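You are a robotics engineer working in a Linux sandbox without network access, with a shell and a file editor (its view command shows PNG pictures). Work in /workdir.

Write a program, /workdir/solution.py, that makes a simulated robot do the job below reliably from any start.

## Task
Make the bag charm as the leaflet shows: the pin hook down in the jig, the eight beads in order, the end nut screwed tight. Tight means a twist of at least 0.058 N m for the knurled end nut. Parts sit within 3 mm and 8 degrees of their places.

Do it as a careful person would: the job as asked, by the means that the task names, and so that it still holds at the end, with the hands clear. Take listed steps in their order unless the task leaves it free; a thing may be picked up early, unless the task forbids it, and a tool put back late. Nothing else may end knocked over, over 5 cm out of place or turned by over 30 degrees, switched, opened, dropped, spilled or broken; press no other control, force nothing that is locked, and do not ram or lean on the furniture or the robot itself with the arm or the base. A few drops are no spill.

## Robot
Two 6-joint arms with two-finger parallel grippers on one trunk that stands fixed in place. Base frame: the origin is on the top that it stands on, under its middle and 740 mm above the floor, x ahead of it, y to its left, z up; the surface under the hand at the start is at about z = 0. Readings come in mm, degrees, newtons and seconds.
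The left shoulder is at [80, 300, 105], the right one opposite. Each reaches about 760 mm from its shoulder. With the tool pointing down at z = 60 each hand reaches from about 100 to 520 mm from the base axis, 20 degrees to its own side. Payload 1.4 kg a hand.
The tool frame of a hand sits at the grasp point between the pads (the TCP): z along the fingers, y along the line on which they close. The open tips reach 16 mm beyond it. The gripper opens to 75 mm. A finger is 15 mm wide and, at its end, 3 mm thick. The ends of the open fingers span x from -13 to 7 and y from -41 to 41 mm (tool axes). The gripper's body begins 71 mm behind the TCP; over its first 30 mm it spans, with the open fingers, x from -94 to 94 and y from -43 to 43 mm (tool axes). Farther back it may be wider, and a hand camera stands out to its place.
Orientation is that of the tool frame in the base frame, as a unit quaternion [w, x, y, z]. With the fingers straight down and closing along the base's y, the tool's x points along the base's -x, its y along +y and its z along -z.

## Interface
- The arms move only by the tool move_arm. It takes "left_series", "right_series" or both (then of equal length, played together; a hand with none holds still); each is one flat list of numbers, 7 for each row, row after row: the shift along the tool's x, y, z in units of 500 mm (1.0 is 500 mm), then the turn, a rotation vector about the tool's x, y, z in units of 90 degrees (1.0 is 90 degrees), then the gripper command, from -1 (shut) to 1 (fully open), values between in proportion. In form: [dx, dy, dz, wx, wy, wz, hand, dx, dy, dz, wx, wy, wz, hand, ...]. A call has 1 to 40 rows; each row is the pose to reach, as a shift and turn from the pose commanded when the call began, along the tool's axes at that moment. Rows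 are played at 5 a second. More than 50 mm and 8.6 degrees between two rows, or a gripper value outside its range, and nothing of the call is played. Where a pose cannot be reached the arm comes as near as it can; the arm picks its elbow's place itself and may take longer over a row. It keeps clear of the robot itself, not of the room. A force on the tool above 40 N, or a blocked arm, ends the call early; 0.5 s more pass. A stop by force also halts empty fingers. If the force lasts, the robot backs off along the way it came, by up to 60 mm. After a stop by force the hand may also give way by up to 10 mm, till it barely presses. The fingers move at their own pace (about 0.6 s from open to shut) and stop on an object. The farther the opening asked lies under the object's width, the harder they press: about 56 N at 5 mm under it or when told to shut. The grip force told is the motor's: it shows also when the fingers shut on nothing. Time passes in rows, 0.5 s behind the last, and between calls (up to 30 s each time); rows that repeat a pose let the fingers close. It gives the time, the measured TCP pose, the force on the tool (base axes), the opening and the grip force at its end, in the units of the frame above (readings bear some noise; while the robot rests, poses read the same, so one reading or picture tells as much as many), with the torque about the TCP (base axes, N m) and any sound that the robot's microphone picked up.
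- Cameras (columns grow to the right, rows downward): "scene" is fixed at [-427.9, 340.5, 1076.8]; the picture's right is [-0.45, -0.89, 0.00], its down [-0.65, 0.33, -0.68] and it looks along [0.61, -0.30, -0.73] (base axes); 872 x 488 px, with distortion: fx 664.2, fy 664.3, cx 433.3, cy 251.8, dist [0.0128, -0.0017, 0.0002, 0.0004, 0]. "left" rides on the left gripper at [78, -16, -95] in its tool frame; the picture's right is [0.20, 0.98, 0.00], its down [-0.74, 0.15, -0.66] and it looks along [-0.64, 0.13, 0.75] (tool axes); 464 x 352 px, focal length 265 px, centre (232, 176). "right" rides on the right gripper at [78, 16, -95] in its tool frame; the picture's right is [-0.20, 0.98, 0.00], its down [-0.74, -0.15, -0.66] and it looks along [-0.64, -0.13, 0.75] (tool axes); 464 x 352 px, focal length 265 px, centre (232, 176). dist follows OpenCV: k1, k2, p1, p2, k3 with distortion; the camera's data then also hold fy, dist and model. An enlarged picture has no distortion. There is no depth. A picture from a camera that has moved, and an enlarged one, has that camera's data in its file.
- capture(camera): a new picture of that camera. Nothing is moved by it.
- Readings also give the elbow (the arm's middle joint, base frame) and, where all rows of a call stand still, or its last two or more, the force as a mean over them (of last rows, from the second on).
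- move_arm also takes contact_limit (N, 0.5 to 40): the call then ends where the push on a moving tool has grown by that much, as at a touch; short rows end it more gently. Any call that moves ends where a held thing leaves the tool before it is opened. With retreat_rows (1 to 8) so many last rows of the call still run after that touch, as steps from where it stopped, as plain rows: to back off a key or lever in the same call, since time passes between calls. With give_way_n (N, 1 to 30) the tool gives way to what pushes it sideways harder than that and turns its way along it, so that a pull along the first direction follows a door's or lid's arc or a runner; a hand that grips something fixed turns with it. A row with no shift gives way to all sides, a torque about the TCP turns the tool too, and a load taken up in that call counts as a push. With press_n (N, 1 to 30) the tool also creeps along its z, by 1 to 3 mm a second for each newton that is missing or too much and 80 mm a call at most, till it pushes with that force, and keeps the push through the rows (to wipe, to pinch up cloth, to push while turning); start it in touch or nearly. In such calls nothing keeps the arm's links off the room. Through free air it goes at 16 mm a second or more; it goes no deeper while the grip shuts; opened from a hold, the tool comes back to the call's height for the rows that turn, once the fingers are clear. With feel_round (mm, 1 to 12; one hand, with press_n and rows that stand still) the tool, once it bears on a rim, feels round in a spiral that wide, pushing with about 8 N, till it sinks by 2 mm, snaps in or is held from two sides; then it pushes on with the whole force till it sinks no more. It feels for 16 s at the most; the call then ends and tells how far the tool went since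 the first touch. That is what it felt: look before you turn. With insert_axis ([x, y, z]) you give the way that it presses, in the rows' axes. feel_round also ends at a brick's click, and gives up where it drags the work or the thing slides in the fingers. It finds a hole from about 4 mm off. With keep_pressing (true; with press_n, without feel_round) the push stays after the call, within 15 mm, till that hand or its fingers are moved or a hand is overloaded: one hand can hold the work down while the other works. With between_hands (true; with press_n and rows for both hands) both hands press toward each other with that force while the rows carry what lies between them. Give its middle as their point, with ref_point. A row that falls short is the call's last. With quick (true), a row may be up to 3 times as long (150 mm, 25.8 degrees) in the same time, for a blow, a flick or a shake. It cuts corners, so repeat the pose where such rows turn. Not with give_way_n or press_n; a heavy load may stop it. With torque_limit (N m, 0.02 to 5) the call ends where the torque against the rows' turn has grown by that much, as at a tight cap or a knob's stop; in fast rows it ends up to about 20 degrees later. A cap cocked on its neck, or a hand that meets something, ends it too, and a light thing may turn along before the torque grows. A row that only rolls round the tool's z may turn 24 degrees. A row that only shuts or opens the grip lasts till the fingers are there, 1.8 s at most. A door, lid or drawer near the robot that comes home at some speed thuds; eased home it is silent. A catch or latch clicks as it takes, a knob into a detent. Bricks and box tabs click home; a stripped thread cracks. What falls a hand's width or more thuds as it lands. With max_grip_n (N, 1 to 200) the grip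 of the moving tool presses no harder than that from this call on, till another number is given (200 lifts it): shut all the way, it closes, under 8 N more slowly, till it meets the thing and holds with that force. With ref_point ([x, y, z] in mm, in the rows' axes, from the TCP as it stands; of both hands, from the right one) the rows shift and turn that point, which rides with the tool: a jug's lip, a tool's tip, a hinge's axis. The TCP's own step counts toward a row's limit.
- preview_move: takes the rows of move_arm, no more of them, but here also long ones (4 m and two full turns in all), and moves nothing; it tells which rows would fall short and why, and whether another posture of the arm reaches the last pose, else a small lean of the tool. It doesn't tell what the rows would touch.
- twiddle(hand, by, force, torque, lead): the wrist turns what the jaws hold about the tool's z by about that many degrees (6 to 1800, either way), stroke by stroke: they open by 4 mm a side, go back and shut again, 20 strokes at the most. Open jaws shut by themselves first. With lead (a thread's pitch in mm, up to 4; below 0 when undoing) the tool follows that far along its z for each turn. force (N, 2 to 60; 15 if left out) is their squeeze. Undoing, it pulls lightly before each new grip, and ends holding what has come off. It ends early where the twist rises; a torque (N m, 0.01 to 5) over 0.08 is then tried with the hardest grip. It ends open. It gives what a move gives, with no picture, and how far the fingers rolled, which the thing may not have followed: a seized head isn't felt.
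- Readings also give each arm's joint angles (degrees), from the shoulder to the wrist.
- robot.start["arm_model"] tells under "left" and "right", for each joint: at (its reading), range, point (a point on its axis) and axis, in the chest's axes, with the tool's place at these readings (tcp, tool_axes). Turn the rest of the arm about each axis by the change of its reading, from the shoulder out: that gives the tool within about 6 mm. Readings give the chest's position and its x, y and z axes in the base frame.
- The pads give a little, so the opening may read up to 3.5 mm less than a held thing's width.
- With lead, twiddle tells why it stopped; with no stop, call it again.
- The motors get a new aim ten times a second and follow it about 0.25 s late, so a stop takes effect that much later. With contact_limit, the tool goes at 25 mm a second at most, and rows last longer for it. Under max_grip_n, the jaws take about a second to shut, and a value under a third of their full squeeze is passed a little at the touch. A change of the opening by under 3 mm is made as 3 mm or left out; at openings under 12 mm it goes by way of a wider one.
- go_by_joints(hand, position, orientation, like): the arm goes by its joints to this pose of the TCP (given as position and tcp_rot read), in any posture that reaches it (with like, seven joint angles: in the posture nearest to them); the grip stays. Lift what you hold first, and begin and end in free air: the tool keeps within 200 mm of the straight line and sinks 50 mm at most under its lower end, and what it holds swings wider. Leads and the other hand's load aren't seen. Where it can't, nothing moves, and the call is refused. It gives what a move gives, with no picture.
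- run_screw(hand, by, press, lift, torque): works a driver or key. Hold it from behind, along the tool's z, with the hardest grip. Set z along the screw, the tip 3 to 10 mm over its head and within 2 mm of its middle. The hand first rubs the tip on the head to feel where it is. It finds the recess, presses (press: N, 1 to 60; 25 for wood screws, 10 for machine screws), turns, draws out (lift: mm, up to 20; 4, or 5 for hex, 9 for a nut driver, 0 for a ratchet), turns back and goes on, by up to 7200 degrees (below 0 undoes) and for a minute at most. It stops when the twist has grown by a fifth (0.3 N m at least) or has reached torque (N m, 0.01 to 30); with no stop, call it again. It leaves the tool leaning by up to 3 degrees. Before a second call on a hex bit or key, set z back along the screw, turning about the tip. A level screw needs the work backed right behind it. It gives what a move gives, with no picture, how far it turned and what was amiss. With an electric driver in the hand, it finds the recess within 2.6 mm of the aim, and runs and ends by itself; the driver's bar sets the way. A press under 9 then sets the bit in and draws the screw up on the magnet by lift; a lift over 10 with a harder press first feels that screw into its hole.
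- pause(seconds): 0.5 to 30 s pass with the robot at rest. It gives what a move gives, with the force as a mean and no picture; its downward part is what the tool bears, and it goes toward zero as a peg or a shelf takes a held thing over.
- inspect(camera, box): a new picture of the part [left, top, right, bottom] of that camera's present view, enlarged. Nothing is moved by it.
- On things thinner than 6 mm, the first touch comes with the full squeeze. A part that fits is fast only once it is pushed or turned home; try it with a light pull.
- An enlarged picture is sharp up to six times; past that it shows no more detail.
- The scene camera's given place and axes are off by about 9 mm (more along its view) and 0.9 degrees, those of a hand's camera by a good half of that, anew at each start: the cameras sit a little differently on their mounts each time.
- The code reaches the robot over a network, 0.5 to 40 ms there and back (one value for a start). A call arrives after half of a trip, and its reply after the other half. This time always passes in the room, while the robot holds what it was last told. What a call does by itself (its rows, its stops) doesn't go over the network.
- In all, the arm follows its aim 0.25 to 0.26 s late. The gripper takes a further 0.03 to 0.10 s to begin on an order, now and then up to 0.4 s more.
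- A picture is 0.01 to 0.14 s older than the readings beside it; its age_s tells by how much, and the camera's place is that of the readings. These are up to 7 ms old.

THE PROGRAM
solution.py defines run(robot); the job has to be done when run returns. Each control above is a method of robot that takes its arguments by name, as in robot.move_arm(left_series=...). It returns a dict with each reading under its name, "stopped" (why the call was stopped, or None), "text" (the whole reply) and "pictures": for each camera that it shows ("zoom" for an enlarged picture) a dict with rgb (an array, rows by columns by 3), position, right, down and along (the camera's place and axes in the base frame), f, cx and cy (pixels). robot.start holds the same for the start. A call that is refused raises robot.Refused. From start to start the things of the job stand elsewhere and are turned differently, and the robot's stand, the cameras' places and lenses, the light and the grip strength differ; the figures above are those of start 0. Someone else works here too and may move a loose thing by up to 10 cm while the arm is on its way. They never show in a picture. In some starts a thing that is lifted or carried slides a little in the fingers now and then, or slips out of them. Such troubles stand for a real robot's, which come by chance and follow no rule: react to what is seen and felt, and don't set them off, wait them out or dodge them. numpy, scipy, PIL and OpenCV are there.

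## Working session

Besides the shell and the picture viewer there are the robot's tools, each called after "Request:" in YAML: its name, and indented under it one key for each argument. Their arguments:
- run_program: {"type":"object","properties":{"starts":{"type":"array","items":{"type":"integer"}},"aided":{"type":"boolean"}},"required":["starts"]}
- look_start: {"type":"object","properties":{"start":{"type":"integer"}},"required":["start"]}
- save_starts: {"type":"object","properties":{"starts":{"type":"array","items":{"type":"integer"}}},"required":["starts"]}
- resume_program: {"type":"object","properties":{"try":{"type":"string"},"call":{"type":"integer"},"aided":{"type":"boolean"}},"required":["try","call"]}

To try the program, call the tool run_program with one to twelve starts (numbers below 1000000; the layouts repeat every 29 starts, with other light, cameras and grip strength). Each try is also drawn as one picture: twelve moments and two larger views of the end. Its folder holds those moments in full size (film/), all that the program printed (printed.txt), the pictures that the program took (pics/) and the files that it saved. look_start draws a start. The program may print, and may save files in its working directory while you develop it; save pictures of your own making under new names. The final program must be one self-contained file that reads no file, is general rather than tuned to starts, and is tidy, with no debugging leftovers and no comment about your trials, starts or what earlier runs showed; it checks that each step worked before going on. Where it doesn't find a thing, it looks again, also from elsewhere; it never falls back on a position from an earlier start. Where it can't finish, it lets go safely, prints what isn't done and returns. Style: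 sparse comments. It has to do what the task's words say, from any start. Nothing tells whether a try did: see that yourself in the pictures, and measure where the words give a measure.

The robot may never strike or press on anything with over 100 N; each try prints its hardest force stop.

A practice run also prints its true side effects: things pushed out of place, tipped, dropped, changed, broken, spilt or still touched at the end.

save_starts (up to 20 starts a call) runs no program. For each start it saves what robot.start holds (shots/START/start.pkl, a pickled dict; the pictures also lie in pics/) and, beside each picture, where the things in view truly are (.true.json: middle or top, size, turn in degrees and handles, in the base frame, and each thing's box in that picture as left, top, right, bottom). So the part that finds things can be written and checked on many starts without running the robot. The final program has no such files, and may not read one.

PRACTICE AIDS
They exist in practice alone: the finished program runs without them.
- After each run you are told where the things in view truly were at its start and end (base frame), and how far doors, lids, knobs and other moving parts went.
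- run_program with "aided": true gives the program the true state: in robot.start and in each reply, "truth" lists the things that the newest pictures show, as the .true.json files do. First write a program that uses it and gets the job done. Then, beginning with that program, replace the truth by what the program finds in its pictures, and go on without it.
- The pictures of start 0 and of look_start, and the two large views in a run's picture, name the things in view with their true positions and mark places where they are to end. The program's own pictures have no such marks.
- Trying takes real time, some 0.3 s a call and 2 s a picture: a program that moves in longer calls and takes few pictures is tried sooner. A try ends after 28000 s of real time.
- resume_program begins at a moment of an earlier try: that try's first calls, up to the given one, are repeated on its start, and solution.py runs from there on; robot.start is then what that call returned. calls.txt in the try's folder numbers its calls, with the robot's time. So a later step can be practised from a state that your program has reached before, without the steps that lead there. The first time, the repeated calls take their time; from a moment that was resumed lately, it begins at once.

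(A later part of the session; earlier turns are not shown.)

```bash
cd /workdir && cat src/job.py | sed -n 1,380p
```

```text
# ---------------------------------------------------------------- handling

GRIP = 25
SLOT = Raised(JIG, -JIG_TOP)


def refit(bench, part, views):
    """Corrects a resting part's pose by the close-ups taken on the way to it."""
    kind, view = part.kind, views[-1]
    poses = [(part.p, spin(2, yaw * DEG) @ part.R) for yaw in (np.arange(-9, 10, 1.5) if kind is PIN else [0])]
    fit = search(view, kind.shape, poses, (12 if kind is PIN else 8) / len(views), [4, 4, 4, 0.03, 0.03, 0.03])
    if fit is None or fit.score < 0.2:
        raise Trouble(f"the {kind.name} part is not where it was")
    if unit(view.eye - fit.p)[2] < 0.3 and kind is not PIN:
        part.p = Fit(views[-1:], kind.shape, (fit.p, part.R), [8, 8, 8, 0.01, 0.01, 0.02]).p
    elif len(views) == 1 and kind is not PIN:
        part.p, part.R = settle(bench, view, kind, fit.pose)
    else:
        fit = Fit(views, kind.shape, fit.pose, [2, 2, 0.4, 0.01, 0.01, 0.02], prior=part.pose)
        part.p, part.R = fit.p, fit.R if kind is PIN else part.R


def pull_off(bench, grasp, board, p, R):
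    """Twists a held bead off its peg under a steady pull while the other hand, at this pose, holds the board down."""
    arm, helper, (place, axes) = grasp.arm, bench.other(grasp.arm), grasp.held()
    swings = spin(2, np.arange(-5, 6) * 7 * DEG) @ axes
    q, room = arm.reach(*grasp.tool(place + 8 * UP, swings))
    spans = ndimage.label((room > 2) & (bench.clearance(arm, q, grasp.opening, [helper, board]) > 0) | (np.arange(11) == 5))[0]
    span = np.flatnonzero(spans == spans[5])
    try:
        bench.travel(helper, helper.reach(p - 90 * R[:, 2], R)[0], 12.0, grip=0)
        helper.go(p, R, tries=2)
        helper.shift(-21 * UP, step=4.0)
        arm.set_grip(0, max_grip_n=200)
        for rise in np.arange(14, 44, 1.5):
            arm.line(*grasp.tool(place + rise * UP, axes), step=3.0)
            arm.play(arm.reach(*grasp.tool(place + rise * UP, swings[np.r_[span[span > 5], span[::-1], span[span <= 5]]]))[0])
            check_held(grasp)
            if rise > 17 and not arm.strayed(4.5):
                return
        raise Trouble("the bead does not come off its peg")
    except Trouble:
        arm.shift((place - grasp.held()[0] + 3 * UP) * UP, step=3.0)
        release(bench, grasp, (place, axes))
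        raise
    finally:
        helper.shift(21 * UP)
        helper.back_off(90)


def take(bench, grasp, board=None):
    """Picks a part up; from a board's peg if that board is given."""
    arm, part, prop = grasp.arm, grasp.part, board and propping(bench, grasp, board)
    p, R = grasp.tool(*part.pose)
    bench.travel(arm, arm.reach(p - LIFT * R[:, 2], R)[0], grip=grasp.opening)
    views = []
    for back in (15, 0):
        views.append(bench.close_up(arm, *((part.at(15), 50) if part.kind is PIN else (part.p, 24))))
        refit(bench, part, views)
        p, R = grasp.tool(*part.pose)
        arm.go(p - back * R[:, 2], R)
    arm.set_grip(0, max_grip_n=GRIP)
    if not grasp.holds():
        arm.set_grip(grasp.opening)
        arm.back_off(RETREAT)
        raise Trouble(f"the fingers did not shut on the {part.kind.name} part")
    grasp.note(*part.pose)
    grasp.home, bench.grasp = arm.pose, grasp
    bench.remove(part)
    if prop:
        pull_off(bench, grasp, board, *prop[1:])
    if arm.may_shift(lift_from(arm, p)):
        arm.shift(lift_from(arm, p))
    else:
        arm.back_off(LIFT)
    check_held(grasp)


def check_held(grasp):
    if not grasp.holds():
        raise Trouble(f"the {grasp.part.kind.name} part is not in the fingers")


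def release(bench, grasp, pose):
    arm, part = grasp.arm, grasp.part
    arm.set_grip(grasp.width + 10)
    arm.load, (part.p, part.R) = arm.load[:0], pose
    bench.remove(part)
    bench.add(part)
    arm.back_off(RETREAT)


def carry(bench, grasp, goal):
    """Takes the held part to the first place of its goal; gives the axes and the last place."""
    found = goal(grasp)
    if found is None:
        raise Trouble(f"the {grasp.part.kind.name} part sits badly in the fingers")
    _, R, first, last = found
    way = first - grasp.held()[0]
    if norm(way[:2]) < 20 and way[2] > 0:
        grasp.arm.shift(way[2] * UP)
    bench.travel(grasp.arm, grasp.arm.reach(*grasp.tool(first, R))[0], 15.0)
    check_held(grasp)
    return R, last


def put_down(bench, grasp, goal):
    R, place = carry(bench, grasp, goal)
    grasp.bring(place, R, tries=2)
    release(bench, grasp, (place, R))
    bench.grasp = None


def watches(bench, arm, target):
    eye, axes = arm.camera_pose(arm.joints)
    return (norm(target - eye) < 460 and angle_between(target - eye, axes[:, 2]) < 35 * DEG
            and bench.sight(eye, target, [bench.other(arm)], bench.charm(), 12.0) > 0.05)


def anchored_view(bench, camera, middle, radius, shape, pose):
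    """A close-up, slid so that a thing at rest shows where it is known to be; None if that is not seen."""
    view = bench.close_up(camera, middle, radius)
    spread = [8, 8, 3, 0.003, 0.003, 0.003] if shape is SLOT else [8, 8, 0.1, 0.003, 0.003, 0.02]
    for reach in (4.5, 10):
        fit = search(view, shape, [pose], reach, spread, axes_along(unit(pose[0] - view.eye)), grain=0.3)
        if fit and fit.score > 0.48:
            break
    if fit is None or fit.score < 0.25 or (shape is SLOT and fit.one_sided > 0.87):
        return None
    view.slide(pose[0] - fit.p)
    return view


def spot_held(view, grasp, shape, guesses, swung=True):
    """Fits the held part near one of these poses; it may have slid and swung between the pads."""
    arm, pads, closing = grasp.arm, grasp.pads, grasp.arm.pose[1][:, 1]
    plane = (pads + view.eye - arm.camera_pose(arm.joints)[0], closing) if view.camera is arm else None
    for reach, swings in ((7, [0]), (12, np.arange(-32, 33, 8) if swung else [0])):
        turns = [turn(swing * DEG * closing) for swing in swings]
        poses = [(pads + swing @ (place - pads), swing @ axes) for swing in turns for place, axes in guesses]
        fit = search(view, shape, poses, reach, [5, 5, 5] + [0.08 if swung else 0.03] * 3, grain=0.3, count=4, plane=plane)
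        if fit and fit.score > 0.45:
            break
    return fit if fit and fit.score > 0.27 and fit.evidence > 1 else None


def asideness(way, rays):
    return np.max([np.abs(np.sin(bearing(way) - bearing(ray))) for ray in rays] or [0], 0)


def measure(bench, grasp, middle, radius, anchor):
    """Sees the held part beside an anchor at rest in two views that agree, and notes its pose."""
    arm, observer, kind = grasp.arm, bench.other(grasp.arm), grasp.part.kind
    shape, pose, closing = SHANK if kind is PIN else kind.shape, grasp.held(), arm.pose[1][:, 1]
    sights, tried = [], []

    def merit(way):
        aside = asideness(way, [ray for _, _, ray in sights[:1]])
        behind_finger = np.maximum(np.abs(way @ closing) - 0.7, 0) * (kind is not PIN)
        repeated = sum(np.maximum(way @ other - 0.85, 0) for other in tried)
        return 3 * np.minimum(aside, 0.85) - 2 * np.abs(way[:, 2] - 0.3) - 8 * (behind_finger + repeated)

    check_held(grasp)
    for attempt in range(7):
        camera = observer if attempt else arm
        if attempt > 1:
            bench.look(middle, merit, (190, 240, 300, 370, 440), bench.charm(), 12.0)
        elif attempt and not watches(bench, observer, middle):
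            continue
        tried.append(unit(camera.camera_pose(camera.joints)[0] - middle))
        view = anchored_view(bench, camera, middle, radius, *anchor)
        fit = view and spot_held(view, grasp, shape, [pose] + [grasp.held()] * bool(sights), kind is PIN or not sights)
        if not fit or (kind is not PIN and fit.shown < 0.4 and attempt < 4):
            continue
        ray = unit(view.eye - fit.p)
        sights.append((view, fit, ray))
        pose = (fit if kind is PIN else max((fit for _, fit, _ in sights), key=lambda fit: fit.evidence)).pose
        for other_view, other_fit, other_ray in sights[:-1]:
            normal = np.cross(ray, other_ray)
            skew, apart = abs((fit.p - other_fit.p) @ unit(normal)), asideness(ray, [other_ray]) if attempt < 4 else norm(normal)
            if apart > 0.5 and skew < (3.0 if kind is PIN else 1.5) + 0.5 * max(attempt - 2, 0):
                views, p = [other_view, view], meeting_point([other_view.eye, view.eye], [other_ray, ray])
                p, R = Fit(views, shape, (p, pose[1]), [2, 2, 2, 0.03, 0.03, 0.03], reach=0.9).pose
                if grasp.slip(p, R) < 12 + attempt:
                    grasp.note(p, rolled(views, (p, R)).R if kind is PIN else R)
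                    return grasp.held()
    raise Trouble(f"the held {kind.name} part was not seen from two sides")


def beside_pin(bench, grasp):
    """Whether a camera shows the pin running past the held bead and not into it."""
    kind, (p, R) = grasp.part.kind, grasp.held()
    below = rod(-kind.height / 2 - 22, -kind.height / 2 - 2, 0.5)
    for arm in bench.arms.values():
        if arm is grasp.arm or watches(bench, arm, p):
            view = bench.close_up(arm, p - 10 * UP, 36)
            bead = spot_held(view, grasp, kind.shape, [(p, R)])
            wire = bead and search(view, below, [(bead.p, bench.pin.R)], 16, [5, 5, 5, 0.03, 0.03, 0.03], grain=0.3)
            if wire and wire.score > 0.5 and abs((wire.p - bead.p) @ unit(np.cross(UP, view.eye - p))) > 6:
                return True
    return False


def squared(kind, held, R):
    """The axes that a held part is to take: R, or for a round one the nearest with that axis."""
    if kind.square or kind is PIN:
        return R
    return turn(np.cross(held[:, 2], R[:, 2])) @ held


def align(bench, grasp, goal, place, R, *what):
    """Brings the held part to a pose beside an anchor, by sight; gives its axes."""
    kind, off = grasp.part.kind, np.inf
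    for attempt in range(7):
        R = squared(kind, grasp.held()[1], R)
        if norm(rotvec(R @ grasp.held()[1].T)) > 12 * DEG:
            R = carry(bench, grasp, goal)[0]
        grasp.bring(place, R)
        p, axes = measure(bench, grasp, *what)
        off = norm(across(p - place, R[:, 2])) + 0.25 * norm(rotvec(axes @ squared(kind, axes, R).T)) / DEG
        if off < 1.0 + 0.2 * attempt and abs((p - place) @ R[:, 2]) < 2:
            return squared(kind, axes, R)
    raise Trouble(f"the {kind.name} part stays {off:.1f} mm off its line")


def lower(grasp, places, R, step=3.0):
    """Takes the held part down through the places; tells whether nothing was in its way."""
    for place in places:
        grasp.bring(place, R, step=step, tries=1)
        if (grasp.held()[0] - place)[2] > 3.5:
            return False
    return True


def sweep(grasp, centre, yaw):
    """Turns the hand about the vertical through centre."""
    start = bearing((grasp.arm.aimed_pose[1] @ grasp.R)[:, 0])
    angle = wrap(yaw - start)
    yaws = start + np.linspace(0, angle, int(abs(angle) / (8 * DEG)) + 2)
    grasp.arm.play(grasp.arm.reach(*grasp.tool(centre, spin(2, yaws)))[0])


# --------------------------------------------------------------- the charm

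def charm_anchor(bench, height, depth):
    """The charm's shape from depth under a height upward, and its pose about that height."""
    pin, low = bench.pin, height - depth
    shapes = [Stack(levels)] if (levels := bench.levels(low)) else []
    if bench.charm()[-1].kind is not NUT:
        low = max(low, bench.stack_top())
        shapes += [Raised(POINT, PIN_TIP)] + [rod(low, PIN_TIP - 10, 0.5)] * bool(low < PIN_TIP - 12)
    return Raised(Group(*shapes), -height), (pin.at(height), pin.R)


def anchor_under(bench, kind, place):
    """The shape and pose of what shows of the charm just under a part at this place."""
    pin, middle = bench.pin, (place - bench.pin.p)[2]
    top = middle - kind.height / 2
    levels = [(shape, z) for shape, z in bench.levels(top - 24) if z < top]
    return Raised(Stack(levels + [(kind.shape, middle)], len(levels)), -top), (pin.at(top), pin.R)


def confirm(bench, part, least=0.25):
    """Whether a part shows in its place on the charm."""
    kind, tried = part.kind, []
    middle, shape = (part.p + 15 * UP, SHANK) if kind is PIN else (part.p, kind.shape)
    anchor = anchor_under(bench, kind, part.p) if len(bench.charm()) > 2 else (SLOT, seat_of(bench, PIN))
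    for arm in [*bench.arms.values(), None, None]:
        if arm is None:
            arm = bench.look(middle, lambda way: slanting(tried)(way) - 2 * way[:, 2], (240, 300), bench.charm(), 15.0)
        elif not watches(bench, arm, middle):
            continue
        tried.append(unit(arm.camera_pose(arm.joints)[0] - middle))
        view = anchored_view(bench, arm, middle, 36, *anchor)
        poses = upright_poses(kind, part.p) if kind.square else [part.pose]
        fit = view and search(view, shape, poses, 3, [1, 1, 0.1, 0.02, 0.02, 0.04], axes_along(tried[-1]), grain=0.3)
        if fit and fit.score > least and norm(fit.p - part.p) < (3.5 if kind is NUT else 2):
            return fit
    return None


def gauged_view(bench, arm, middle, radius):
    """A close-up whose camera is placed and turned by one of the jig; None if the jig does not show."""
    p, R = seat_of(bench, PIN)
    gauge = anchored_view(bench, arm, p - 12 * UP, 60, SLOT, (p, R))
    if gauge is None:
        return None
    jig = Fit([gauge], SLOT, (p, R), [3, 3, 3, 0.03, 0.03, 0.03])
    view, swing = bench.close_up(arm, middle, radius), R @ jig.R.T
    view.slide(p + swing @ (gauge.eye - jig.p) - view.eye)
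    view.axes = swing @ view.axes
    return view


def charm_views(bench, middle, radius):
    """Yields gauged close-ups of the charm from across the slot, each from another side."""
    slot, tried = bench.jig[1][:, 0], []

    def merit(way):
        return 3 * np.minimum(asideness(way, [slot]), 0.85) + slanting(tried)(way) - way[:, 2]

    for _ in range(4):
        arm = bench.look(bench.pin.at(55), merit, (300, 370), bench.charm(), 15.0, either=bool(tried))
        tried.append(unit(arm.camera_pose(arm.joints)[0] - bench.pin.p))
        view = gauged_view(bench, arm, middle, radius)
        if view:
            yield view


def stance(bench, allowed=1.8):
    """The pose of the pin, which can lean along the slot; None if it does not show.

    A tip that is farther off than allowed is looked at twice.
    """
    pin, shape, views = bench.pin, charm_anchor(bench, 0.0, 0.0)[0], []
    leans = turn(np.arange(-24, 25, 1.5)[:, None] * DEG * bench.jig[1][:, 1])
    poses = [(pin.p + 19 * (lean[:, 2] - UP), lean @ pin.R) for lean in leans]
    for view in charm_views(bench, pin.at(70), 88):
        fit = search(view, shape, poses, 2, [1, 0.3, 0.4, 0.0003, 0.1, 0.02], bench.jig[1], grain=0.7, others=views)
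        if fit and fit.score > 0.25:
            if views or norm((fit.p + PIN_TIP * fit.R[:, 2] - pin.p)[:2]) < allowed:
                return fit.pose
            views.append(view)
    return None


def nudge(bench, grasp, anchor, pose, wanted):
    """Takes hold of a part of the charm that has this pose and sets it to the wanted one."""
    arm, (p, R) = grasp.arm, grasp.tool(*pose)
    bench.travel(arm, arm.reach(p - 30 * R[:, 2], R)[0], 12.0, grip=grasp.opening)
    arm.go(p, R, step=6.0)
    view = anchored_view(bench, arm, pose[0], 30, *anchor)
    error = arm.camera_pose(arm.joints)[0] - view.eye if view else 0
    grasp.bring(pose[0] + error, pose[1])
    arm.set_grip(0, max_grip_n=GRIP)
    grasp.bring(wanted[0] + error, wanted[1], step=3.0, tries=2)
    arm.set_grip(grasp.opening)
    arm.back_off(RETREAT)


def square_up(bench, cube):
    """Turns the cube on the charm square to the jig, less what tightening will turn it."""
    wanted, allowed = (bench.jig[1], 4.0) if bench.tight else (bench.jig[1] @ spin(2, 2.5 * DEG), 2.5)
    shape = Stack([(part.kind.shape, (part.p - cube.p)[2]) for part in bench.charm() if part.p[2] >= cube.p[2]], 1)
    for attempt in range(4):
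        fits = (search(view, shape, upright_poses(cube.kind, cube.p), 4, [2, 2, 0.4, 0.01, 0.01, 0.2], grain=0.3)
                for view in charm_views(bench, cube.p, 25))
        fit = next((fit for fit in fits if fit and fit.score > 0.25), None)
        if fit is None:
            raise Trouble("the cube does not show on the charm")
        off = wrap(bearing(fit.R[:, 0]) - bearing(wanted[:, 0]), np.pi / 2)
        cube.R = spin(2, off) @ wanted
        grasp = abs(off) > (allowed + 0.5 * attempt) * DEG and plan(bench, cube, lambda grasp: (slant_merit(grasp),))
        if not grasp:
            if abs(off) > 7 * DEG:
                raise Trouble("there is no room to turn the cube")
            return
        bench.tight = bench.tight and abs(off) < 9 * DEG    # the nut may turn back with the cube
        nudge(bench, grasp, (shape, cube.pose), cube.pose, (cube.p, wanted))
    raise Trouble("the cube does not stay square")


def straighten(bench):
    """Stands the pin upright if it leans, and squares the cube on it."""
    pin, top = bench.pin, bench.charm()[-1]
    part = top if top.kind is NUT else pin
    height = (top.p - pin.p)[2] if top.kind is NUT else max(PIN_TIP - 12, bench.stack_top() + 8.5)
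    for allowed in (1.8, 2.0, 2.3, 2.6):
        pose = stance(bench, allowed)
        if pose is None:
            raise Trouble("the pin does not show in the jig")
        p, R = pose
        if norm((p + PIN_TIP * R[:, 2] - pin.p)[:2]) < allowed:
            cube = next((part for part in bench.charm() if part.kind.square), None)
            return cube and square_up(bench, cube)
        grasp, yaws = crown_grasp(bench, part, pin.at(height))
        crown = np.r_[p[:2], JIG_TOP] + height * R[:, 2]
        grasp.opening, upright = 36.0, spin(2, yaws[len(yaws) // 2])
```

```bash
cd /workdir && cat src/job.py | sed -n 380,710p
```

```text
        grasp.opening, upright = 36.0, spin(2, yaws[len(yaws) // 2])
        anchor = charm_anchor(bench, height, 35)[0], (crown, R)
        nudge(bench, grasp, anchor, (crown, axes_along(R[:, 2]) @ upright), (pin.at(height), upright))
    raise Trouble("the pin leans in the jig")


def nut_gap(bench, arm, expected):
    """The gap under the nut on the pin, as the arm's camera shows it; None if it does not."""
    top = bench.stack_top()
    place = bench.pin.at(top + expected + NUT.height / 2)
    view = anchored_view(bench, arm, place - 4 * UP, 26, *anchor_under(bench, NUT, place))
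    fit = view and search(view, NUT.shape, [(place, bench.pin.R)], 7, [3, 3, 0.3, 0.03, 0.03, 0.03],
                          axes_along(unit(place - view.eye)), grain=0.3)
    if not fit or fit.score < 0.3:
        return None
    seen = meeting_point([view.eye, place], [unit(fit.p - view.eye), UP])
    return expected + (seen - place)[2] if norm((seen - place)[:2]) < 1.2 else None


# ----------------------------------------------------------------- the job

NUT_RESTS = 4.2     # the gap under the nut before its thread takes
PITCH = 0.5
NUT_GRIP = 32       # N; at this squeeze the pads slip on the nut at well over twice the twist that counts as tight
WRIST_FRICTION, TIGHT_TWIST = 0.06, 0.11    # N m; the twist that is asked for is 0.058


def locate(bench, kind):
    """A loose part of this kind, just seen from near."""
    near = None
    for _ in range(4):
        loose = [part for part in bench.parts if part.kind is kind and not part.placed]
        part = max(loose, key=lambda part: abs(part.R[2, 2])) if loose and near is None else find_part(bench, kind, near)
        if examine(bench, part):
            return part
        near = part.p
        bench.remove(part)
    raise Trouble(f"a {kind.name} part was not found")


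def restage(bench, part):
    """Puts an awkward part down anew, going nearer to the robot's own guard if there is no other way."""
    staging, board = onto_table(bench, part), pegged_to(bench, part)
    goal = (lambda grasp: staging(grasp) and propping(bench, grasp, board)) if board else staging
    for daring in (0.0, 12.0, 24.0, 40.0):
        bench.daring = daring
        grasp = plan(bench, part, goal, anyhow=not board)
        if grasp:
            take(bench, grasp, board)
            return put_down(bench, grasp, staging)
        for arm in bench.arms.values():
            bench.park(arm)
    raise Trouble(f"the {part.kind.name} part cannot be reached")


def fetch(bench, kind, goal):
    """Picks a part up so that it can reach its goal."""
    for _ in range(5):
        bench.daring = 0.0
        if kind is PIN:
            find_pin(bench)
        part = bench.pin if kind is PIN else locate(bench, kind)
        grasp = not pegged_to(bench, part) and plan(bench, part, goal)
        if grasp:
            take(bench, grasp)
            return grasp
        restage(bench, part)
    raise Trouble(f"the {kind.name} part could not be set right")


def seat_of(bench, kind):
    """The pose of the next part on the charm."""
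    if kind is PIN:
        return bench.jig[0] + JIG_TOP * UP, bench.jig[1]
    return bench.pin.at(bench.stack_top() + kind.height / 2 + (kind is NUT) * NUT_RESTS / 2), bench.pin.R


def leave(bench, grasp, pose):
    """Lets go of a part on the charm and checks that it is there."""
    release(bench, grasp, pose)
    if not confirm(bench, grasp.part):
        raise Trouble(f"the {grasp.part.kind.name} part is not in its place")
    bench.grasp = None


def stand_pin(bench):
    goal = into_jig(bench)
    grasp = fetch(bench, PIN, goal)
    R, seat = carry(bench, grasp, goal)
    for _ in range(4):
        R = align(bench, grasp, goal, seat + (5 - HOOK_END) * UP, R, seat + 18 * UP, 36, (SLOT, seat_of(bench, PIN)))
        if lower(grasp, seat + np.array([[22], [15], [8], [-0.5]]) * UP, R):
            grasp.part.placed = True
            leave(bench, grasp, (seat, R))
            return straighten(bench)
    raise Trouble("the hook does not go into the slot")


def over_tip(bench, grasp, goal, R):
    """Lines the held part up just over the pin's tip; gives its axes."""
    pin, half = bench.pin, grasp.part.kind.height / 2
    for gap in (12, 10 if grasp.part.kind.square else 5):
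        R = align(bench, grasp, goal, pin.at(PIN_TIP + gap + half), R, pin.at(PIN_TIP + 4), 30, charm_anchor(bench, PIN_TIP, 40))
    return R


def lift_off(bench, grasp):
    """Raises a part that is held at the jig until it is clear of the slot or the pin."""
    kind, p = grasp.part.kind, grasp.held()[0]
    clear = JIG_TOP + (8 - HOOK_END if kind is PIN else PIN_TIP + 15 + kind.height / 2)
    if norm((p - bench.jig[0])[:2]) < 30 and p[2] < clear:
        grasp.arm.shift((clear - p[2]) * UP)


def thread(bench, kind):
    pin, (seat, _) = bench.pin, seat_of(bench, kind)
    goal = onto_pin(bench, kind, (seat - pin.p)[2] + 1)
    grasp = fetch(bench, kind, goal)
    R, last = carry(bench, grasp, goal)
    through = pin.at(PIN_TIP - min(8 + kind.height / 2, PIN_TIP - (seat - pin.p)[2] - 1))
    for _ in range(4):
        R = over_tip(bench, grasp, goal, R)
        if lower(grasp, [pin.at(PIN_TIP + kind.height / 2 - 6), through], R) and not beside_pin(bench, grasp):
            break
        lift_off(bench, grasp)
    else:
        raise Trouble(f"the {kind.name} bead does not go on the pin")
    grasp.part.placed = True
    bench.make_room(grasp.arm, grasp.arm.reach(*grasp.tool(np.linspace(through, last, 4), R))[0], 8)
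    grasp.bring(last, R, step=6.0, tries=1)
    leave(bench, grasp, (seat, R))
    if kind.square:
        straighten(bench)


def start_nut(bench):
    """Sets the nut on the pin and gives it a first turn under a light push."""
    rest = bench.pin.at(bench.stack_top() + NUT_RESTS + NUT.height / 2)
    goal = onto_thread(bench, rest - 2 * UP)
    grasp = fetch(bench, NUT, goal)
    arm, R = grasp.arm, carry(bench, grasp, goal)[0]
    for _ in range(4):
        R = over_tip(bench, grasp, goal, R)
        lower(grasp, [rest + 3 * UP, rest], R, 2.0)
        grasp.part.placed = True    # the thread may have caught, and lifting the nut would then pull the pin out
        gaps = (nut_gap(bench, camera, NUT_RESTS) for camera in (arm, bench.other(arm))
                if camera is arm or watches(bench, camera, rest))
        gap = next((gap for gap in gaps if gap is not None), NUT_RESTS)
        if gap < NUT_RESTS + 3:
            break
        grasp.part.placed = False
        lift_off(bench, grasp)
    else:
        raise Trouble("the nut does not go on the pin")
    p, axes = arm.aimed_pose
    centre, yaws = p + axes @ grasp.p - (gap - NUT_RESTS + 2) * UP, clear_turns(bench, grasp, rest - 2 * UP)
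    if len(yaws):
        bench.make_room(arm, arm.reach(*grasp.tool(centre, spin(2, yaws)))[0], 10)
        sweep(grasp, centre, yaws[-1])
    leave(bench, grasp, seat_of(bench, NUT))
    straighten(bench)


def sound_out(bench, grasp, yaws):
    """Swings the open hand over the nut; gives where the seated nut's middle is for this arm, and the arm's sag."""
    arm, top, errors, sags = grasp.arm, bench.stack_top(), [], []
    above = grasp.part.p + 22 * UP
    anchor = anchor_under(bench, NUT, grasp.part.p)
    bench.park(bench.other(arm), arm.reach(*grasp.tool(above, spin(2, yaws)))[0])
    bench.travel(arm, arm.reach(*grasp.tool(above, spin(2, yaws[-1])))[0], 12.0, grip=grasp.opening)
    for yaw in np.linspace(yaws[-1], yaws[0], 4):
        sweep(grasp, above, yaw)
        sags.append(arm.aimed_pose[0] - arm.pose[0])
        view = anchored_view(bench, arm, bench.pin.at(top), 28, *anchor)
        if view:
            seen = Fit([view], *anchor, [8, 8, 8, 0.02, 0.02, 0.02]).p
            errors.append(arm.camera_pose(arm.joints)[0] - view.eye + seen - anchor[1][0])
    if len(errors) < 3:
        raise Trouble("the top of the charm was not seen")
    return bench.pin.at(top + NUT.height / 2) + np.mean(errors, 0), np.mean(sags, 0)


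def grip_nut(grasp, place, yaw):
    """Shuts the fingers on the nut alone, going higher where they meet the wider bead under it."""
    for rise in (0, 2, 4):
        grasp.bring(place + rise * UP, spin(2, yaw), step=6.0, tolerance=1.2, tries=2)
        grasp.arm.set_grip(0, max_grip_n=NUT_GRIP)
        if NUT.width - 4 < grasp.arm.opening < NUT.width + 0.5:
            return rise
        grasp.arm.set_grip(grasp.opening)
    raise Trouble("the fingers do not shut on the nut")


def has_stalled(gaps, stride, turns):
    """Whether the nut has all but stopped sinking over so many turns; gaps has one entry, or None, for each stroke."""
    count = int(turns / stride) + 2
    seen = [(number, gap) for number, gap in enumerate(gaps[-count:]) if gap is not None]
    return len(gaps) >= count and len(seen) >= 0.8 * count and np.polyfit(*zip(*seen), 1)[0] > -0.3 * PITCH * stride


def screw(bench):
    """Runs the nut down stroke by stroke until it sits on the beads and the pads slip on it under a rise in twist."""
    nut = bench.charm()[-1]
    grasp, yaws = crown_grasp(bench, nut, nut.p)
    arm, (seated, sag) = grasp.arm, sound_out(bench, grasp, yaws)
    gap, stride = NUT_RESTS / 2, (yaws[0] - yaws[-1]) / (2 * np.pi)
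    gaps, free, seating = [], [], [0.0] * 3
    for stroke in range(int(20 / stride)):
        gaps.append(nut_gap(bench, arm, gap))
        gap = gap if gaps[-1] is None else max(gaps[-1], 0.0)
        twist = np.mean(seating[-3:]) - np.median(free + [WRIST_FRICTION] * 2)
        if gap < 1.3 and has_stalled(gaps, stride, 1.0 if twist > TIGHT_TWIST else 4.0):
            bench.tight, nut.p = True, bench.pin.at(bench.stack_top() + NUT.height / 2)
            return arm.shift(RETREAT * UP)
        if gaps[-4:] == [None] * 4 or has_stalled(gaps, stride, 5):
            break
        seated = seated + grip_nut(grasp, seated + gap * UP, yaws[0]) * UP / 2
        centre = seated + sag + gap * UP
        sweep(grasp, centre - min(2 + 0.2 * stroke, 4) * (gap > NUT_RESTS - 1) * UP, yaws[-1])
        (seating if gap < 1.3 else free).append(arm.twist(3 if gap < 1.3 else 1))
        arm.set_grip(grasp.opening)
        sweep(grasp, centre, yaws[0])
    raise Trouble("the nut does not run down the thread")


def let_go(bench):
    """Empties the hands and backs them off; a part that is not on the charm is put down."""
    grasp = bench.grasp
    if grasp and len(grasp.arm.load):
        arm, part = grasp.arm, grasp.part
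        if part.placed or arm.opening < 0.8:
            return release(bench, grasp, grasp.held())
        grasp.width = arm.opening
        lift_off(bench, grasp)
        first, second = [onto_table(bench, part), back_home][::-1 if part.kind is PIN else 1]
        try:
            return put_down(bench, grasp, first)
        except Trouble:
            check_held(grasp)
            return put_down(bench, grasp, second)
    for arm in bench.arms.values():
        if arm.grip < 20:
            arm.set_grip(30)
        if bench.clearance(arm, arm.joints) < 12:
            arm.back_off(25)


def recover(bench):
    """After a mishap: frees the hands, stands the pin upright and finds the part that was handled last."""
    let_go(bench)
    part = bench.grasp and bench.grasp.part
    there = None
    if part:
        bench.remove(part)
        if norm((part.p - bench.jig[0])[:2]) < 70:
            there = Pin(seat_of(bench, PIN)) if part.kind is PIN else Part(part.kind, seat_of(bench, part.kind))
            there.placed = True
            bench.add(there)
    try:
        for arm in bench.arms.values():
            bench.park(arm)
        if bench.charm() and (there is not bench.pin or stance(bench)):
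            straighten(bench)
        if there and confirm(bench, there, 0.36):
            part = there = None
    finally:
        bench.remove(there)
    if part and part.kind is PIN:
        find_pin(bench, part.at(60) * [1, 1, 0])
    elif part:
        find_part(bench, part.kind, part.p * [1, 1, 0] + 10 * UP)
    bench.grasp = None


def take_stock(bench):
    survey(bench)
    for kind in [KINDS[name] for name in ORDER] + [NUT]:
        if sum(part.kind is kind for part in bench.parts) < kind.count:
            hunt(bench, kind, bench.views, None, 3)


def steps_left(bench):
    """What is still to do, as names and actions."""
    steps = [("the pin", stand_pin)]
    steps += [(f"the {name} bead", lambda bench, name=name: thread(bench, KINDS[name])) for name in ORDER]
    steps += [("setting the nut on", start_nut)]
    first = [("finding the things", take_stock)] * (bench.clutter is None)
    return first + steps[len(bench.charm()):] + [("screwing the nut tight", screw)] * (not bench.tight)


def work(bench):
    """Does the steps in order and tries again after mishaps; gives the last mishap if it gives up."""
    mishaps, upset = [], False
    while True:
        steps = steps_left(bench)
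        bench.setbacks = mishaps.count(len(steps))
        try:
            if upset:
                recover(bench)
                upset = False
            elif steps:
                steps[0][1](bench)
            else:
                straighten(bench)
                if bench.tight:
                    return None
                raise Trouble("the nut may have eased")
        except Exception as mishap:
            upset = True
            mishaps.append(len(steps))
            if bench.setbacks >= 9 or len(mishaps) > 40:
                return mishap


def finish(bench):
    mishap = work(bench)
    for action in [let_go] * 2 * bool(mishap) + [lambda bench, arm=arm: bench.park(arm) for arm in bench.arms.values()]:
        try:
            action(bench)
        except Trouble as trouble:
            print("A hand could not be drawn back:", trouble)
    if mishap:
        print(f"Not done: {', '.join(name for name, _ in steps_left(bench)) or 'standing the pin upright'} ({mishap}).")
    else:
        print("The charm is made.")
```

```bash
cd /workdir && cat src/scene.py src/full.py src/exp19.py
```

```text
# --------------------------------------------------------------- the bench

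class Part:
    def __init__(self, kind, pose):
        self.kind, (self.p, self.R) = kind, pose
        self.placed = False

    @property
    def pose(self):
        return self.p, self.R

    def spheres(self):
        return np.array([[0, 0, 0, 0.6 * max(self.kind.width, self.kind.height)]])

    def distance(self, points):
        x, y, z = np.moveaxis((points - self.p) @ self.R, -1, 0)
        half = self.kind.width / 2
        if self.kind.square:
            return to_box(np.stack([x, y, z], -1), 0, 0.0, half)
        d = np.stack([np.hypot(x, y) - half + 2, np.abs(z) - self.kind.height / 2 + 2], -1)
        return norm(np.maximum(d, 0)) + np.minimum(d.max(-1), 0) - 2


class Pin(Part):
    def __init__(self, pose):
        super().__init__(PIN, pose)

    def spheres(self):
        return np.array([(0, 0, z, 9) for z in np.arange(-19, PIN_TIP, 16)])

    def at(self, z):
        return self.p + z * self.R[:, 2]

    def distance(self, points):
        hook = to_box((points - self.p) @ self.R, -12.5 * UP, 0.0, np.array([8.8, 6, 15.5]))
        return np.minimum(hook, to_rod(points, self.p, self.at(PIN_TIP), 1.5))


def to_fixture(points, pose, boxes):
    """Distance to boxes (x, y, half length, half width, height) that stand on the table."""
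    local = (points - pose[0]) @ pose[1]
    return np.min([to_box(local, np.array([x, y, 0]), 0.0, np.array(half)) for x, y, *half in boxes], 0)


BOARD_BOXES = [(0, 0, 85, 60, 10)] + [(x, y, 1.5, 1.5, 16) for x in (-55, 0, 55) for y in (-30, 30)]
CLUTTER_TOP = 85.0
WALL = 535.0        # how far behind the jig the wall runs, on the leaflet's side
JIG_BOXES = [(0, 0, 40, 25, JIG_TOP), (0, 0, 62, 13, 3), (-51, 0, 5, 5, 6), (51, 0, 5, 5, 6)]
REST_BOXES = [(0, 0, 65, 20, 6), (-50, 0, 5, 20, 25), (50, 0, 5, 20, 25)]


def coarse_spheres(side, q):
    centres, radii = arm_spheres(*chain(side, q), hand_spheres(side, 75))
    keep = (radii > 8) | (np.arange(len(radii)) % 5 == 0)
    return centres[..., keep, :], radii[keep]


def between_arms(side, q, others_q):
    """How far two arms are from where the robot's own guard would keep them apart."""
    (centres, radii), (others, sizes) = coarse_spheres(side, q), coarse_spheres(OTHER[side], others_q)
    return ((norm(centres[..., None, :] - others) - sizes).min(-1) - radii).min(-1) - 52


def leeway(arm, q, other=None, daring=0.0):
    """How far the arm is from where the robot's own guard, going by the motors' angles, would halt it."""
    centres, radii = coarse_spheres(arm.side, q)
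    hand, reach = centres[..., :-10, :], radii[:-10] - daring
    gaps = [to_rod(centres, *post) - radii - margin + min(daring, 20) for post, margin in zip(POSTS, (20, 16))] + [to_feet(hand) - reach - 16]
    gaps += [to_rod(hand, *post) - reach - 28 for post in POSTS[2:]]
    gaps.append((norm(hand[..., None, :] - centres[..., None, -3:, :]) - radii[-3:]).min(-1) - reach - 10)
    wrist = chain(arm.side, q)[0][..., 3:4, :] - shoulder(arm.side)
    gaps.append(np.sum(wrist * (spin(2, q[..., :1]) @ X), -1) - 45)     # over the shoulder a pose does not settle the joints
    column = shoulder(arm.side) * [1, -1, 1]
    gaps.append(to_rod(centres, column, column + 180 * UP, 40) - radii - 48 + daring)
    return np.minimum(np.concatenate(gaps, -1).min(-1), between_arms(arm.side, q, other.joints) + daring if other else np.inf)


class Bench:
    """The cameras, the arms and what is known of the things on the table."""

    def __init__(self, robot):
        self.robot = robot
        self.arms = {side: Arm(robot, side) for side in SIDE}
        self.scene = FixedCamera(robot.start["pictures"]["scene"])
        self.cameras = [self.scene] + list(self.arms.values())
        self.tables = {}
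        for camera in self.cameras:
            self.note_table(camera, robot.start["pictures"][camera.side]["rgb"])
        self.leaflet, self.leaflet_doubt = None, 0.0
        self.boards, self.jig, self.rest, self.clutter = [], None, None, None
        self.pin, self.parts, self.views = None, [], []
        self.grasp, self.tight, self.daring = None, False, 0.0
        self.setbacks, self.rng = 0, np.random.default_rng(0)

    def whim(self, count=None):
        """Noise on merits that grows with the setbacks in a step, so that it is not tried the same way again."""
        return self.rng.normal(0, 0.08 * min(max(self.setbacks - 1, 0), 4), count)

    def other(self, arm):
        return self.arms[OTHER[arm.side]]

    def add(self, part):
        if part.kind is PIN:
            self.pin = part
        else:
            self.parts.append(part)

    def remove(self, part):
        self.pin = None if part is self.pin else self.pin
        self.parts = [other for other in self.parts if other is not part]

    def charm(self):
        """The parts that are in place, from the pin up."""
        return [part for part in [self.pin] + self.parts if part is not None and part.placed]

    def stack_top(self):
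        """How far up the pin the beads reach."""
        return COLLAR + sum(part.kind.height for part in self.charm()[1:] if part.kind is not NUT)

    def levels(self, low):
        """The shapes and heights of the collar and the parts on the pin that reach above low."""
        parts = [(part.kind, (part.p - self.pin.p)[2]) for part in self.charm()[1:]]
        return [(DISC, 0.0)] * bool(low < COLLAR) + [(kind.shape, z) for kind, z in parts if z + kind.height / 2 > low]

    def note_table(self, camera, rgb):
        colour = table_colour(rgb)
        if colour is not None:
            self.tables.setdefault(camera.side, []).append(colour)

    def make_view(self, camera, picture):
        seen = self.tables.get(camera.side) or sum(self.tables.values(), [])
        view = View(camera, picture, np.median(seen, 0))
        view.hands = [(arm, view.joints if arm is camera else arm.joints, arm.opening) for arm in self.arms.values()]
        view.update()
        return view

    def capture(self, camera):
        picture = self.robot.capture(camera=camera.side)["pictures"][camera.side]
        self.note_table(camera, picture["rgb"])
        return self.make_view(camera, picture)

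    def zoom(self, camera, uv, factor):
        size = np.array(self.robot.start["pictures"][camera.side]["rgb"].shape[1::-1])
        half = size / (2 * np.clip(factor, 1, 6))
        uv = np.clip(uv, half, size - half)
        box = np.r_[uv - half, uv + half].round(2).tolist()
        return self.make_view(camera, self.robot.inspect(camera=camera.side, box=box)["pictures"]["zoom"])

    def close_up(self, camera, place, radius):
        """An enlarged picture of what lies within radius of a place."""
        picture = self.robot.start["pictures"][camera.side]
        eye, axes = camera.camera_pose(camera.joints)
        v = (place - eye) @ axes
        uv = v[:2] / v[2] * picture["f"] + [picture["cx"], picture["cy"]]
        return self.zoom(camera, uv, len(picture["rgb"]) / 2 / (radius * picture["f"] * norm(v) / v[2] ** 2))

    def robot_mask(self, view):
        """The pixels in which the robot may show."""
        mask = np.zeros(view.rgb.shape[:2], bool)
        for arm, q, opening in view.hands:
            mask |= paint_spheres(view, *arm.spheres(q, opening))
        for a, b, radius in POSTS:
            mask |= paint_spheres(view, np.linspace(a, b, int(norm(b - a) / 25) + 2), np.full(99, radius))
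        if view.camera is self.scene:
            dark = cv2.blur(view.rgb[..., 0], (5, 5)) < 0.6 * np.exp(view.table[0])
            size = int(view.f / 35)
            mask |= cv2.dilate(cv2.erode(dark.astype(np.uint8), np.ones((size, size))), np.ones((2 * size,) * 2)) > 0
        return mask

    def hidden(self, view):
        return self.robot_mask(view) | paint_hull(view, leaflet_points(*self.leaflet, self.leaflet_doubt / 2))

    def note_leaflet(self, views, doubt):
        self.leaflet, self.leaflet_doubt = find_leaflet(views, [self.robot_mask(view) for view in views]), doubt

    def fixtures(self):
        found = [(board, BOARD_BOXES) for board in self.boards] + [(self.jig, JIG_BOXES), (self.rest, REST_BOXES)]
        return [(pose, boxes) for pose, boxes in found if pose is not None]

    def ground(self, p):
        """The level of what lies under a point."""
        under = [boxes[0][4] for pose, boxes in self.fixtures() if to_fixture(p * [1, 1, 0], pose, boxes[:1]) < 0]
        return max(under, default=0.0)

    def distance(self, points, without=()):
        """From points to the nearest thing that is not an arm."""
        foot, yaw = self.leaflet
        slide = spin(2, yaw) @ X * self.leaflet_doubt
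        d = [to_leaflet(points, foot + s * slide, yaw) - self.leaflet_doubt / 4 for s in (-1, 1)]
        d += [to_feet(points, 20.0 if self.daring < 20 else 3.0), points[..., 2] - (CLUTTER_TOP if self.clutter is None else 0)]
        d = np.min(d, 0)
        if self.jig is not None:
            centre, R = self.jig
            d = np.minimum(d, WALL - (points - centre) @ R[:, 1] * np.sign((foot - centre) @ R[:, 1]))
        low = points[..., 2] < 90
        for pose, boxes in self.fixtures():
            if not any(pose is thing for thing in without):
                near = low & (norm(points - pose[0]) < 190)
                d[near] = np.minimum(d[near], to_fixture(points[near], pose, boxes))
        if self.clutter is not None and not any(self.clutter is thing for thing in without):
            d = np.minimum(d, np.hypot(Mosaic.at(self.clutter, points), np.maximum(points[..., 2] - CLUTTER_TOP, 0)))
        for thing in self.parts + [self.pin]:
            if thing is not None and not any(thing is other for other in without):
                near = norm(points - thing.p) < (260 if thing is self.pin else 90)
                d[near] = np.minimum(d[near], thing.distance(points[near]))
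        return d

    def clearance(self, arm, q, opening=None, without=()):
        """The least gap between the arm and anything else: as it is, or empty at the given opening."""
        if opening is None:
            hand = np.r_[hand_spheres(arm.side, max(arm.opening, arm.grip)), arm.load]
        else:
            hand = hand_spheres(arm.side, opening)
        centres, radii = arm_spheres(*arm.links(q), hand)
        room = (self.distance(centres[..., :-3, :], without) - 1.15 * radii[:-3]).min(-1)
        other = None if any(self.other(arm) is thing for thing in without) else self.other(arm)
        if other:
            bulky = (radii > 8) | (np.arange(len(radii)) % 5 == 0)
            room = np.minimum(room, (self.to_arm(other, centres[..., bulky, :]) - radii[bulky]).min(-1) - 15)
        for refused in arm.refused:
            room = np.minimum(room, 8 * (np.abs(q - refused).max(-1) / DEG - 4))
        return np.minimum(room, 4 * leeway(arm, q, other, self.daring))

    def to_arm(self, arm, points, q=None):
        centres, radii = arm.spheres(arm.joints if q is None else q, arm.opening)
        bulky = (radii > 5) | (np.arange(len(radii)) % 5 == 0)
        return (norm(points[..., None, :] - centres[bulky]) - radii[bulky]).min(-1)

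    def sight(self, eyes, target, arms, without=(), skip=5.0):
        """How clear the lines from eyes to the target are: the least gap beside them, per distance from it."""
        steps = skip + np.array([0, 3, 7, 12, 20, 30, 45, 60, 80, 100, 125, 150, 180, 220, 270, 330, 400, 480])
        steps = np.minimum(steps, norm(eyes - target)[..., None] - 40)
        points = target + unit(eyes - target)[..., None, :] * steps[..., None]
        gaps = np.min([self.distance(points, without)] + [self.to_arm(arm, points) for arm in arms], 0)
        return (gaps / np.minimum(steps, 60)).min(-1)

    def make_room(self, arm, q, margin):
        """Parks the other arm if it is empty and in the way of these joint angles, or of any in a row of them."""
        other = self.other(arm)
        if not len(other.load) and (self.clearance(arm, q) < np.minimum(self.clearance(arm, q, without=[other]), margin)).any():
            self.park(other, q)

    def way(self, arm, q, margin):
        return find_path(arm.joints, q, lambda qs: self.clearance(arm, qs), margin)

    def steer(self, arm, q, margin):
        """Takes the arm to these joint angles if a way keeps the margin, slower on a tight one."""
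        path = self.way(arm, q, margin)
        if path:
            arm.follow(path[1:], min(1.7 * margin, 36.0))
        return bool(path)

    def travel(self, arm, q, margin=22.0, grip=None):
        """Takes the arm to these joint angles and this grip; the other arm gives way if it has to."""
        if grip is not None and grip < arm.grip:
            arm.set_grip(grip)
        self.make_room(arm, q, margin)
        if not self.steer(arm, q, margin):
            if not len(self.other(arm).load):
                self.park(self.other(arm), q)
            if not any(self.steer(arm, q, share * margin) for share in (0.8, 0.5)):
                raise Trouble("no clear way for the arm")
        if grip is not None and grip > arm.grip:
            arm.set_grip(grip)

    def polar_pose(self, arm, inward, radius, height, swing, tilt):
        """Joints for a pose given about the shoulder (degrees), drawn in until it is clear; or None."""
        direction = -SIDE[arm.side] * inward * DEG
        radii = np.arange(radius, 130, -20.0)
        points = shoulder(arm.side) * [1, 1, 0] + radii[:, None] * (spin(2, direction) @ X) + height * UP
        q, room = arm.reach(points, orient(direction - SIDE[arm.side] * swing * DEG, tilt * DEG))
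        good = np.flatnonzero((room > 4) & (self.clearance(arm, q) > 18))
        return q[good[0]] if len(good) else None

    def park(self, arm, others_goal=None):
        """Folds the arm beside its foot, or else stretches it away, clear of where the other arm is to go."""
        other = self.other(arm)
        goals = np.reshape([] if others_goal is None else others_goal, (-1, 6))
        for radius, inward in itertools.product((190, 370), (-60, -80, -30, 0, 30, 60, -110, 90)):
            q = self.polar_pose(arm, inward, radius, 190, 0, 15 if radius < 300 else 25)
            if q is None:
                continue
            centres, radii = arm.spheres(q, arm.opening)
            if all((self.to_arm(other, centres, goal) - radii).min() > 65 for goal in goals):
                if np.abs(q - arm.joints).max() < 3 * DEG or self.steer(arm, q, 22.0) or self.steer(arm, q, 11.0):
                    return
                raise Trouble("no clear way for the arm")
        if len(goals) and leeway(other, goals, arm, self.daring).min() < min(-10, leeway(other, goals, None, self.daring).min()):
            other.refused.append(goals[-1])
            raise Trouble("the arms are in each other's way")

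    def viewpoint(self, arm, target, merit, ranges, without, skip):
        """The merit of the best place for the arm's camera, how clear the sight is there, and its joint angles.

        Where room is short, the target may come to lie at a side of the picture.
        """
        other = self.other(arm)
        busy = len(other.load) > 0
        sides = (0, -0.62, 0.62) if busy or self.setbacks else 0
        heading, tilt, far, side = grid(np.arange(0, 360, 10) * DEG, np.arange(-20, 75, 10) * DEG, ranges, sides)
        R, (place, axes) = orient(heading, tilt), arm.camera_in_tool()
        way = np.einsum("nij,nj->ni", R @ axes, unit(side[:, None] * X + [0, -0.17, 1]))
        eye = target - far[:, None] * way
        q, room = arm.reach(eye - R @ place, R)
        keep = (room > 6) & ((eye - R @ place)[:, 2] > 60)
        keep[keep] = self.clearance(arm, q[keep], 75, [] if busy else [other]) > 22
        if not keep.any():
            return -np.inf, -1, None
        q, eye, far, way, side = q[keep], eye[keep], far[keep], way[keep], side[keep]
        clear = np.minimum(self.sight(eye, target, [other] * busy, without, skip), 0.15)
        score = merit(-way) + 8 * clear - far / 700 - side ** 2 - 0.15 * np.abs(q - arm.joints).max(1) + self.whim(len(q))
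        best = np.argsort(-score)[:40]
        if busy:
            score[best] += self.clearance(arm, np.linspace(arm.joints, q[best], 9)[1:-1], 75).min(0) > 5
        return score.max(), clear[score.argmax()], q[score.argmax()]

    def look(self, target, merit, ranges=(190, 240, 300, 370), without=(), skip=5.0, either=False):
        """Points an empty hand's camera at the target from the direction with most merit; gives that arm.

        The arm that is better placed is taken if it sees the target clearly, unless either is asked for.
        """
        options = {}
        for arm in sorted(self.arms.values(), key=lambda arm: abs(norm((target - shoulder(arm.side))[:2]) - 300)):
            if not len(arm.load) and (either or all(clear < 0.1 for _, clear, _ in options.values())):
                options[arm] = self.viewpoint(arm, target, merit, ranges, without, skip)
        arm = max(options, key=lambda arm: options[arm][0])
        (_, clear, q), other = options[arm], self.other(arm)
        if q is None:
            raise Trouble("no place to look from")
        if self.sight(arm.camera_pose(q)[0], target, [other], without, skip) < clear - 0.01:
            self.park(other, q)
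        if np.abs(q - arm.joints).max() > 4 * DEG or arm.grip < 70:
            self.travel(arm, q, grip=75)
        return arm
trace_calls('hunt','find_part','find_pin','examine','examine_pin','plan','take','carry','put_down','measure','align','refit','confirm','lower','beside_pin','spot_held',
            'permitted','stance','straighten','nudge','square_up','grip_nut','handy_way','restage','nut_gap','sound_out','sweep','let_go','recover','crown_grasp','Bench.park')
_go=Arm.go
def logged_go(self,p,R=None,**k):
    r=_go(self,p,R,**k); say('      go',self.side,p.round(1),'err',(self.pose[0]-p).round(1),'F',self.reading[self.side+'_force'],'open',self.opening); return r
Arm.go=logged_go
def say_truth(b):
    if not TRUTH or b.jig is None: return
    b.robot.capture(camera='scene')
    say('TRUTH',' | '.join('%s %s y%.0f t%.0f'%(t['name'].split()[0],np.array(t['centre'],int),t['yaw'],t['tilt']) for t in sorted(TRUTH,key=lambda t:t['centre'][2]) if norm((t['centre']-b.jig[0])[:2])<25 and t['name'].split()[0] in('charm','purple','knurled')))
def stepped(fn):
    def step(b,*a):
        say('STEP',fn.__name__,*map(brief,a))
        try: fn(b,*a)
        except Trouble as e: say('MISHAP',fn.__name__,e); raise
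        except Exception as e: say('MISHAP BUG',traceback.format_exc()[-1200:]); raise
        finally: dump(b)
        if fn.__name__=='take_stock': say('jig',b.jig[0],bearing(b.jig[1][:,0])/DEG,'rest',b.rest and b.rest[0],' '.join(map(brief,b.parts)))
        say_truth(b); checkpoint(b,'%s%d'%(fn.__name__,len(b.charm())))
    return step
for n in ('take_stock','stand_pin','thread','start_nut','screw','recover'): globals()[n]=stepped(globals()[n])
_set_grip=Arm.set_grip
def logged_grip(self,o,**k):
    tw=lambda: self.reading[self.side+'_torque'][2]
    before=tw(); r=_set_grip(self,o,**k)
    if sys._getframe(1).f_code.co_name=='screw': say('      TWIST %.2f -> %.2f'%(before,tw()),' '.join('%s%.0f'%(t['name'][0],t['yaw']) for t in TRUTH if t['name'].split()[0] in('charm','purple','knurled')))
    if o==0: say('      shut',self.side,k.get('max_grip_n'),'->',self.opening)
    return r
Arm.set_grip=logged_grip
def run(robot):
    b=dev_bench(robot)
    try: finish(b)
    except Exception as e: say(traceback.format_exc()); print('FAILED',e)
    import resource; say('END rss',resource.getrusage(0).ru_maxrss/1e3,'cpu',time.process_time())
    dump(b)
_twist=Arm.twist
def logged_twist(self,n):
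    t=_twist(self,n); say('      MEAN %.2f (%d)'%(t,n)); return t
Arm.twist=logged_twist
_finish=finish
def finish(b):
    _finish(b); say_truth(b)
class OutOfTime(BaseException): pass
_getattr=Proxy.__getattr__
def capped(self,name):
    if time.time()-T0>globals().get('CAP',2700): say('MISHAP OUT OF TIME'); raise OutOfTime()
    return _getattr(self,name)
Proxy.__getattr__=capped
def run(robot):
    b=dev_bench(robot)
    try: globals().get('experiment',finish)(b)
    except (Exception,OutOfTime) as e: say(traceback.format_exc()[-1500:]); print('FAILED',e)
    import resource; say('END rss',resource.getrusage(0).ru_maxrss/1e3,'cpu',time.process_time())
    dump(b)
CAL={'029_121': [[0.007352051129535307, 0.012774171475490929, -0.005099763464824988, 0.02623647674640833, 0.027487236938352207, -0.03824455193041401, -1.2401657729263459e-22, 0.00018460119802357492, 0.0004935091456914655, 0.005543401894715437, 0.00858586599910622, 1.0436746759350414e-05, 3.102320361939765, -0.4601645214372282, -0.009904494455213611, 0.0045715024897328115, -0.0002497572965047988, 0.00012399837646910134, 2.874809767654164, 2.5316916787563684, -2.341145678641263, 0.0035534740079003367, -0.01755670001256165, 0.002909166043702027], [0.0006118578754279931, 0.01612824034915679, -0.011298832602248043, -0.04293860114420254, -0.01450909765172625, -0.015958190174479355, -4.731630508472181e-23, 0.0002238476640436053, 0.0002736089149119156, 0.0016437517584168837, 0.025816774496629863, 1.8053109099626016e-05, 0.936820425628573, -2.0074784978678566, -0.02374422735103574, -0.005974034844933968, 0.0014261365464129513, 0.004989597511100347, 2.1958894589030358, -2.4539513331074545, -0.47878733412763647, -0.005715823772928332, -0.01612997389711337, 0.0029145113776771403]], '045_208': [[0.0025786939059623793, 0.017933602206029506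, -0.008385598048302337, 0.031928010455903516, 0.027123176929395285, -0.0389514045343988, -3.8966222389072924e-22, 0.0004037068537305368, -0.0002014801156554162, 0.003584944764485597, 0.015371837042161881, -9.538926169325739e-06, 0.0017315704768836322, -3.123116120204033, -2.952260883355313, -0.008079990439594852, 0.0023429302005804307, 0.00044972315090426946, 2.3763936973600237, 2.9902456863587235, -3.370863811366596, -2.299773392329004e-06, -0.020526911180293587, 0.0037312994445132556], [0.0007640932494430327, 0.007597169835109452, -0.006849621197691025, -0.05442841656091588, -0.012866936212733436, -0.012827064577480955, 1.7941446422058078e-22, 0.0001510946942680968, 0.002105233479339234, 0.008454790029459548, 0.026932046116293587, 4.645369210408466e-06, -0.8610189483377331, -2.7986294554198365, -2.681058948668742, -0.0034232634502098605, 0.004619425145056479, 0.002037945809764195, 3.599701502031529, -2.4053434041704302, 1.012689392002516, -0.007714462121291234, -0.01712606690326703, 0.0017629341848254196]], '046_237': [[0.007388238440368759, 0.017529137335910903, -0.007882404002692895, 0.029089740479038353, 0.028544268594833076, -0.03432871472927505, -3.8570608607083997e-22, 0.00014130186956299478, 0.0002961566668861033, 0.006105709944711197, 0.02113127654377437, 5.666604310019032e-07, 4.157839045347985, -2.3993021036975133, -4.130510282155857, -0.0016604569958313675, -0.0012110867960616924, -0.0017473626001090058, 1.8017939466639212, 2.5854347055657785, -2.3098989672683334, 0.001716393735063927, -0.018115347179169815, 0.00366194436383718], [-0.0008697758195993533, 0.013522196721198403, -0.005836534687862812, -0.05288555861752598, -0.014629841680759937, -0.008860431593569957, -6.30674914713257e-23, 0.0001459241199233464, 0.0016127840205431602, 0.0050410982119474595, 0.020388963659070367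, 2.0904968398859196e-06, 1.6703580585134699, -2.60176280278126, -5.865424132059157, -0.004796289797348901, -0.0011215379525530908, 0.0047705969122051415, 3.9283084760502547, -2.2824725415741267, 1.526128568444502, -0.005371750655366382, -0.020311628239246808, 0.0033121963494458003]]}

def experiment(b):
    out={}
    for run,errors in CAL.items():
        for arm,e in zip(b.arms.values(),errors):
            arm.errors=np.array(e)
            for h,t,roll in itertools.product(range(-180,180,10),range(-50,55,5),(0,)):
                R=orient(h*DEG,t*DEG); p=np.array([126.5,272.5,4.5])-R@[-1.5,0,14]
                q,room=arm.reach(np.array([p-50*R[:,2],p-15*R[:,2],p]),R)
                if room.min()<2: continue
                lead=np.linspace(arm.aimed_joints,q[0],30)
                text=b.robot.preview_move(**arm.rows(np.r_[lead,q],30))['text']
                out[run,arm.side,h,t]=(q,room,text)
    pickle.dump(out,open('map.pkl','wb'))
```

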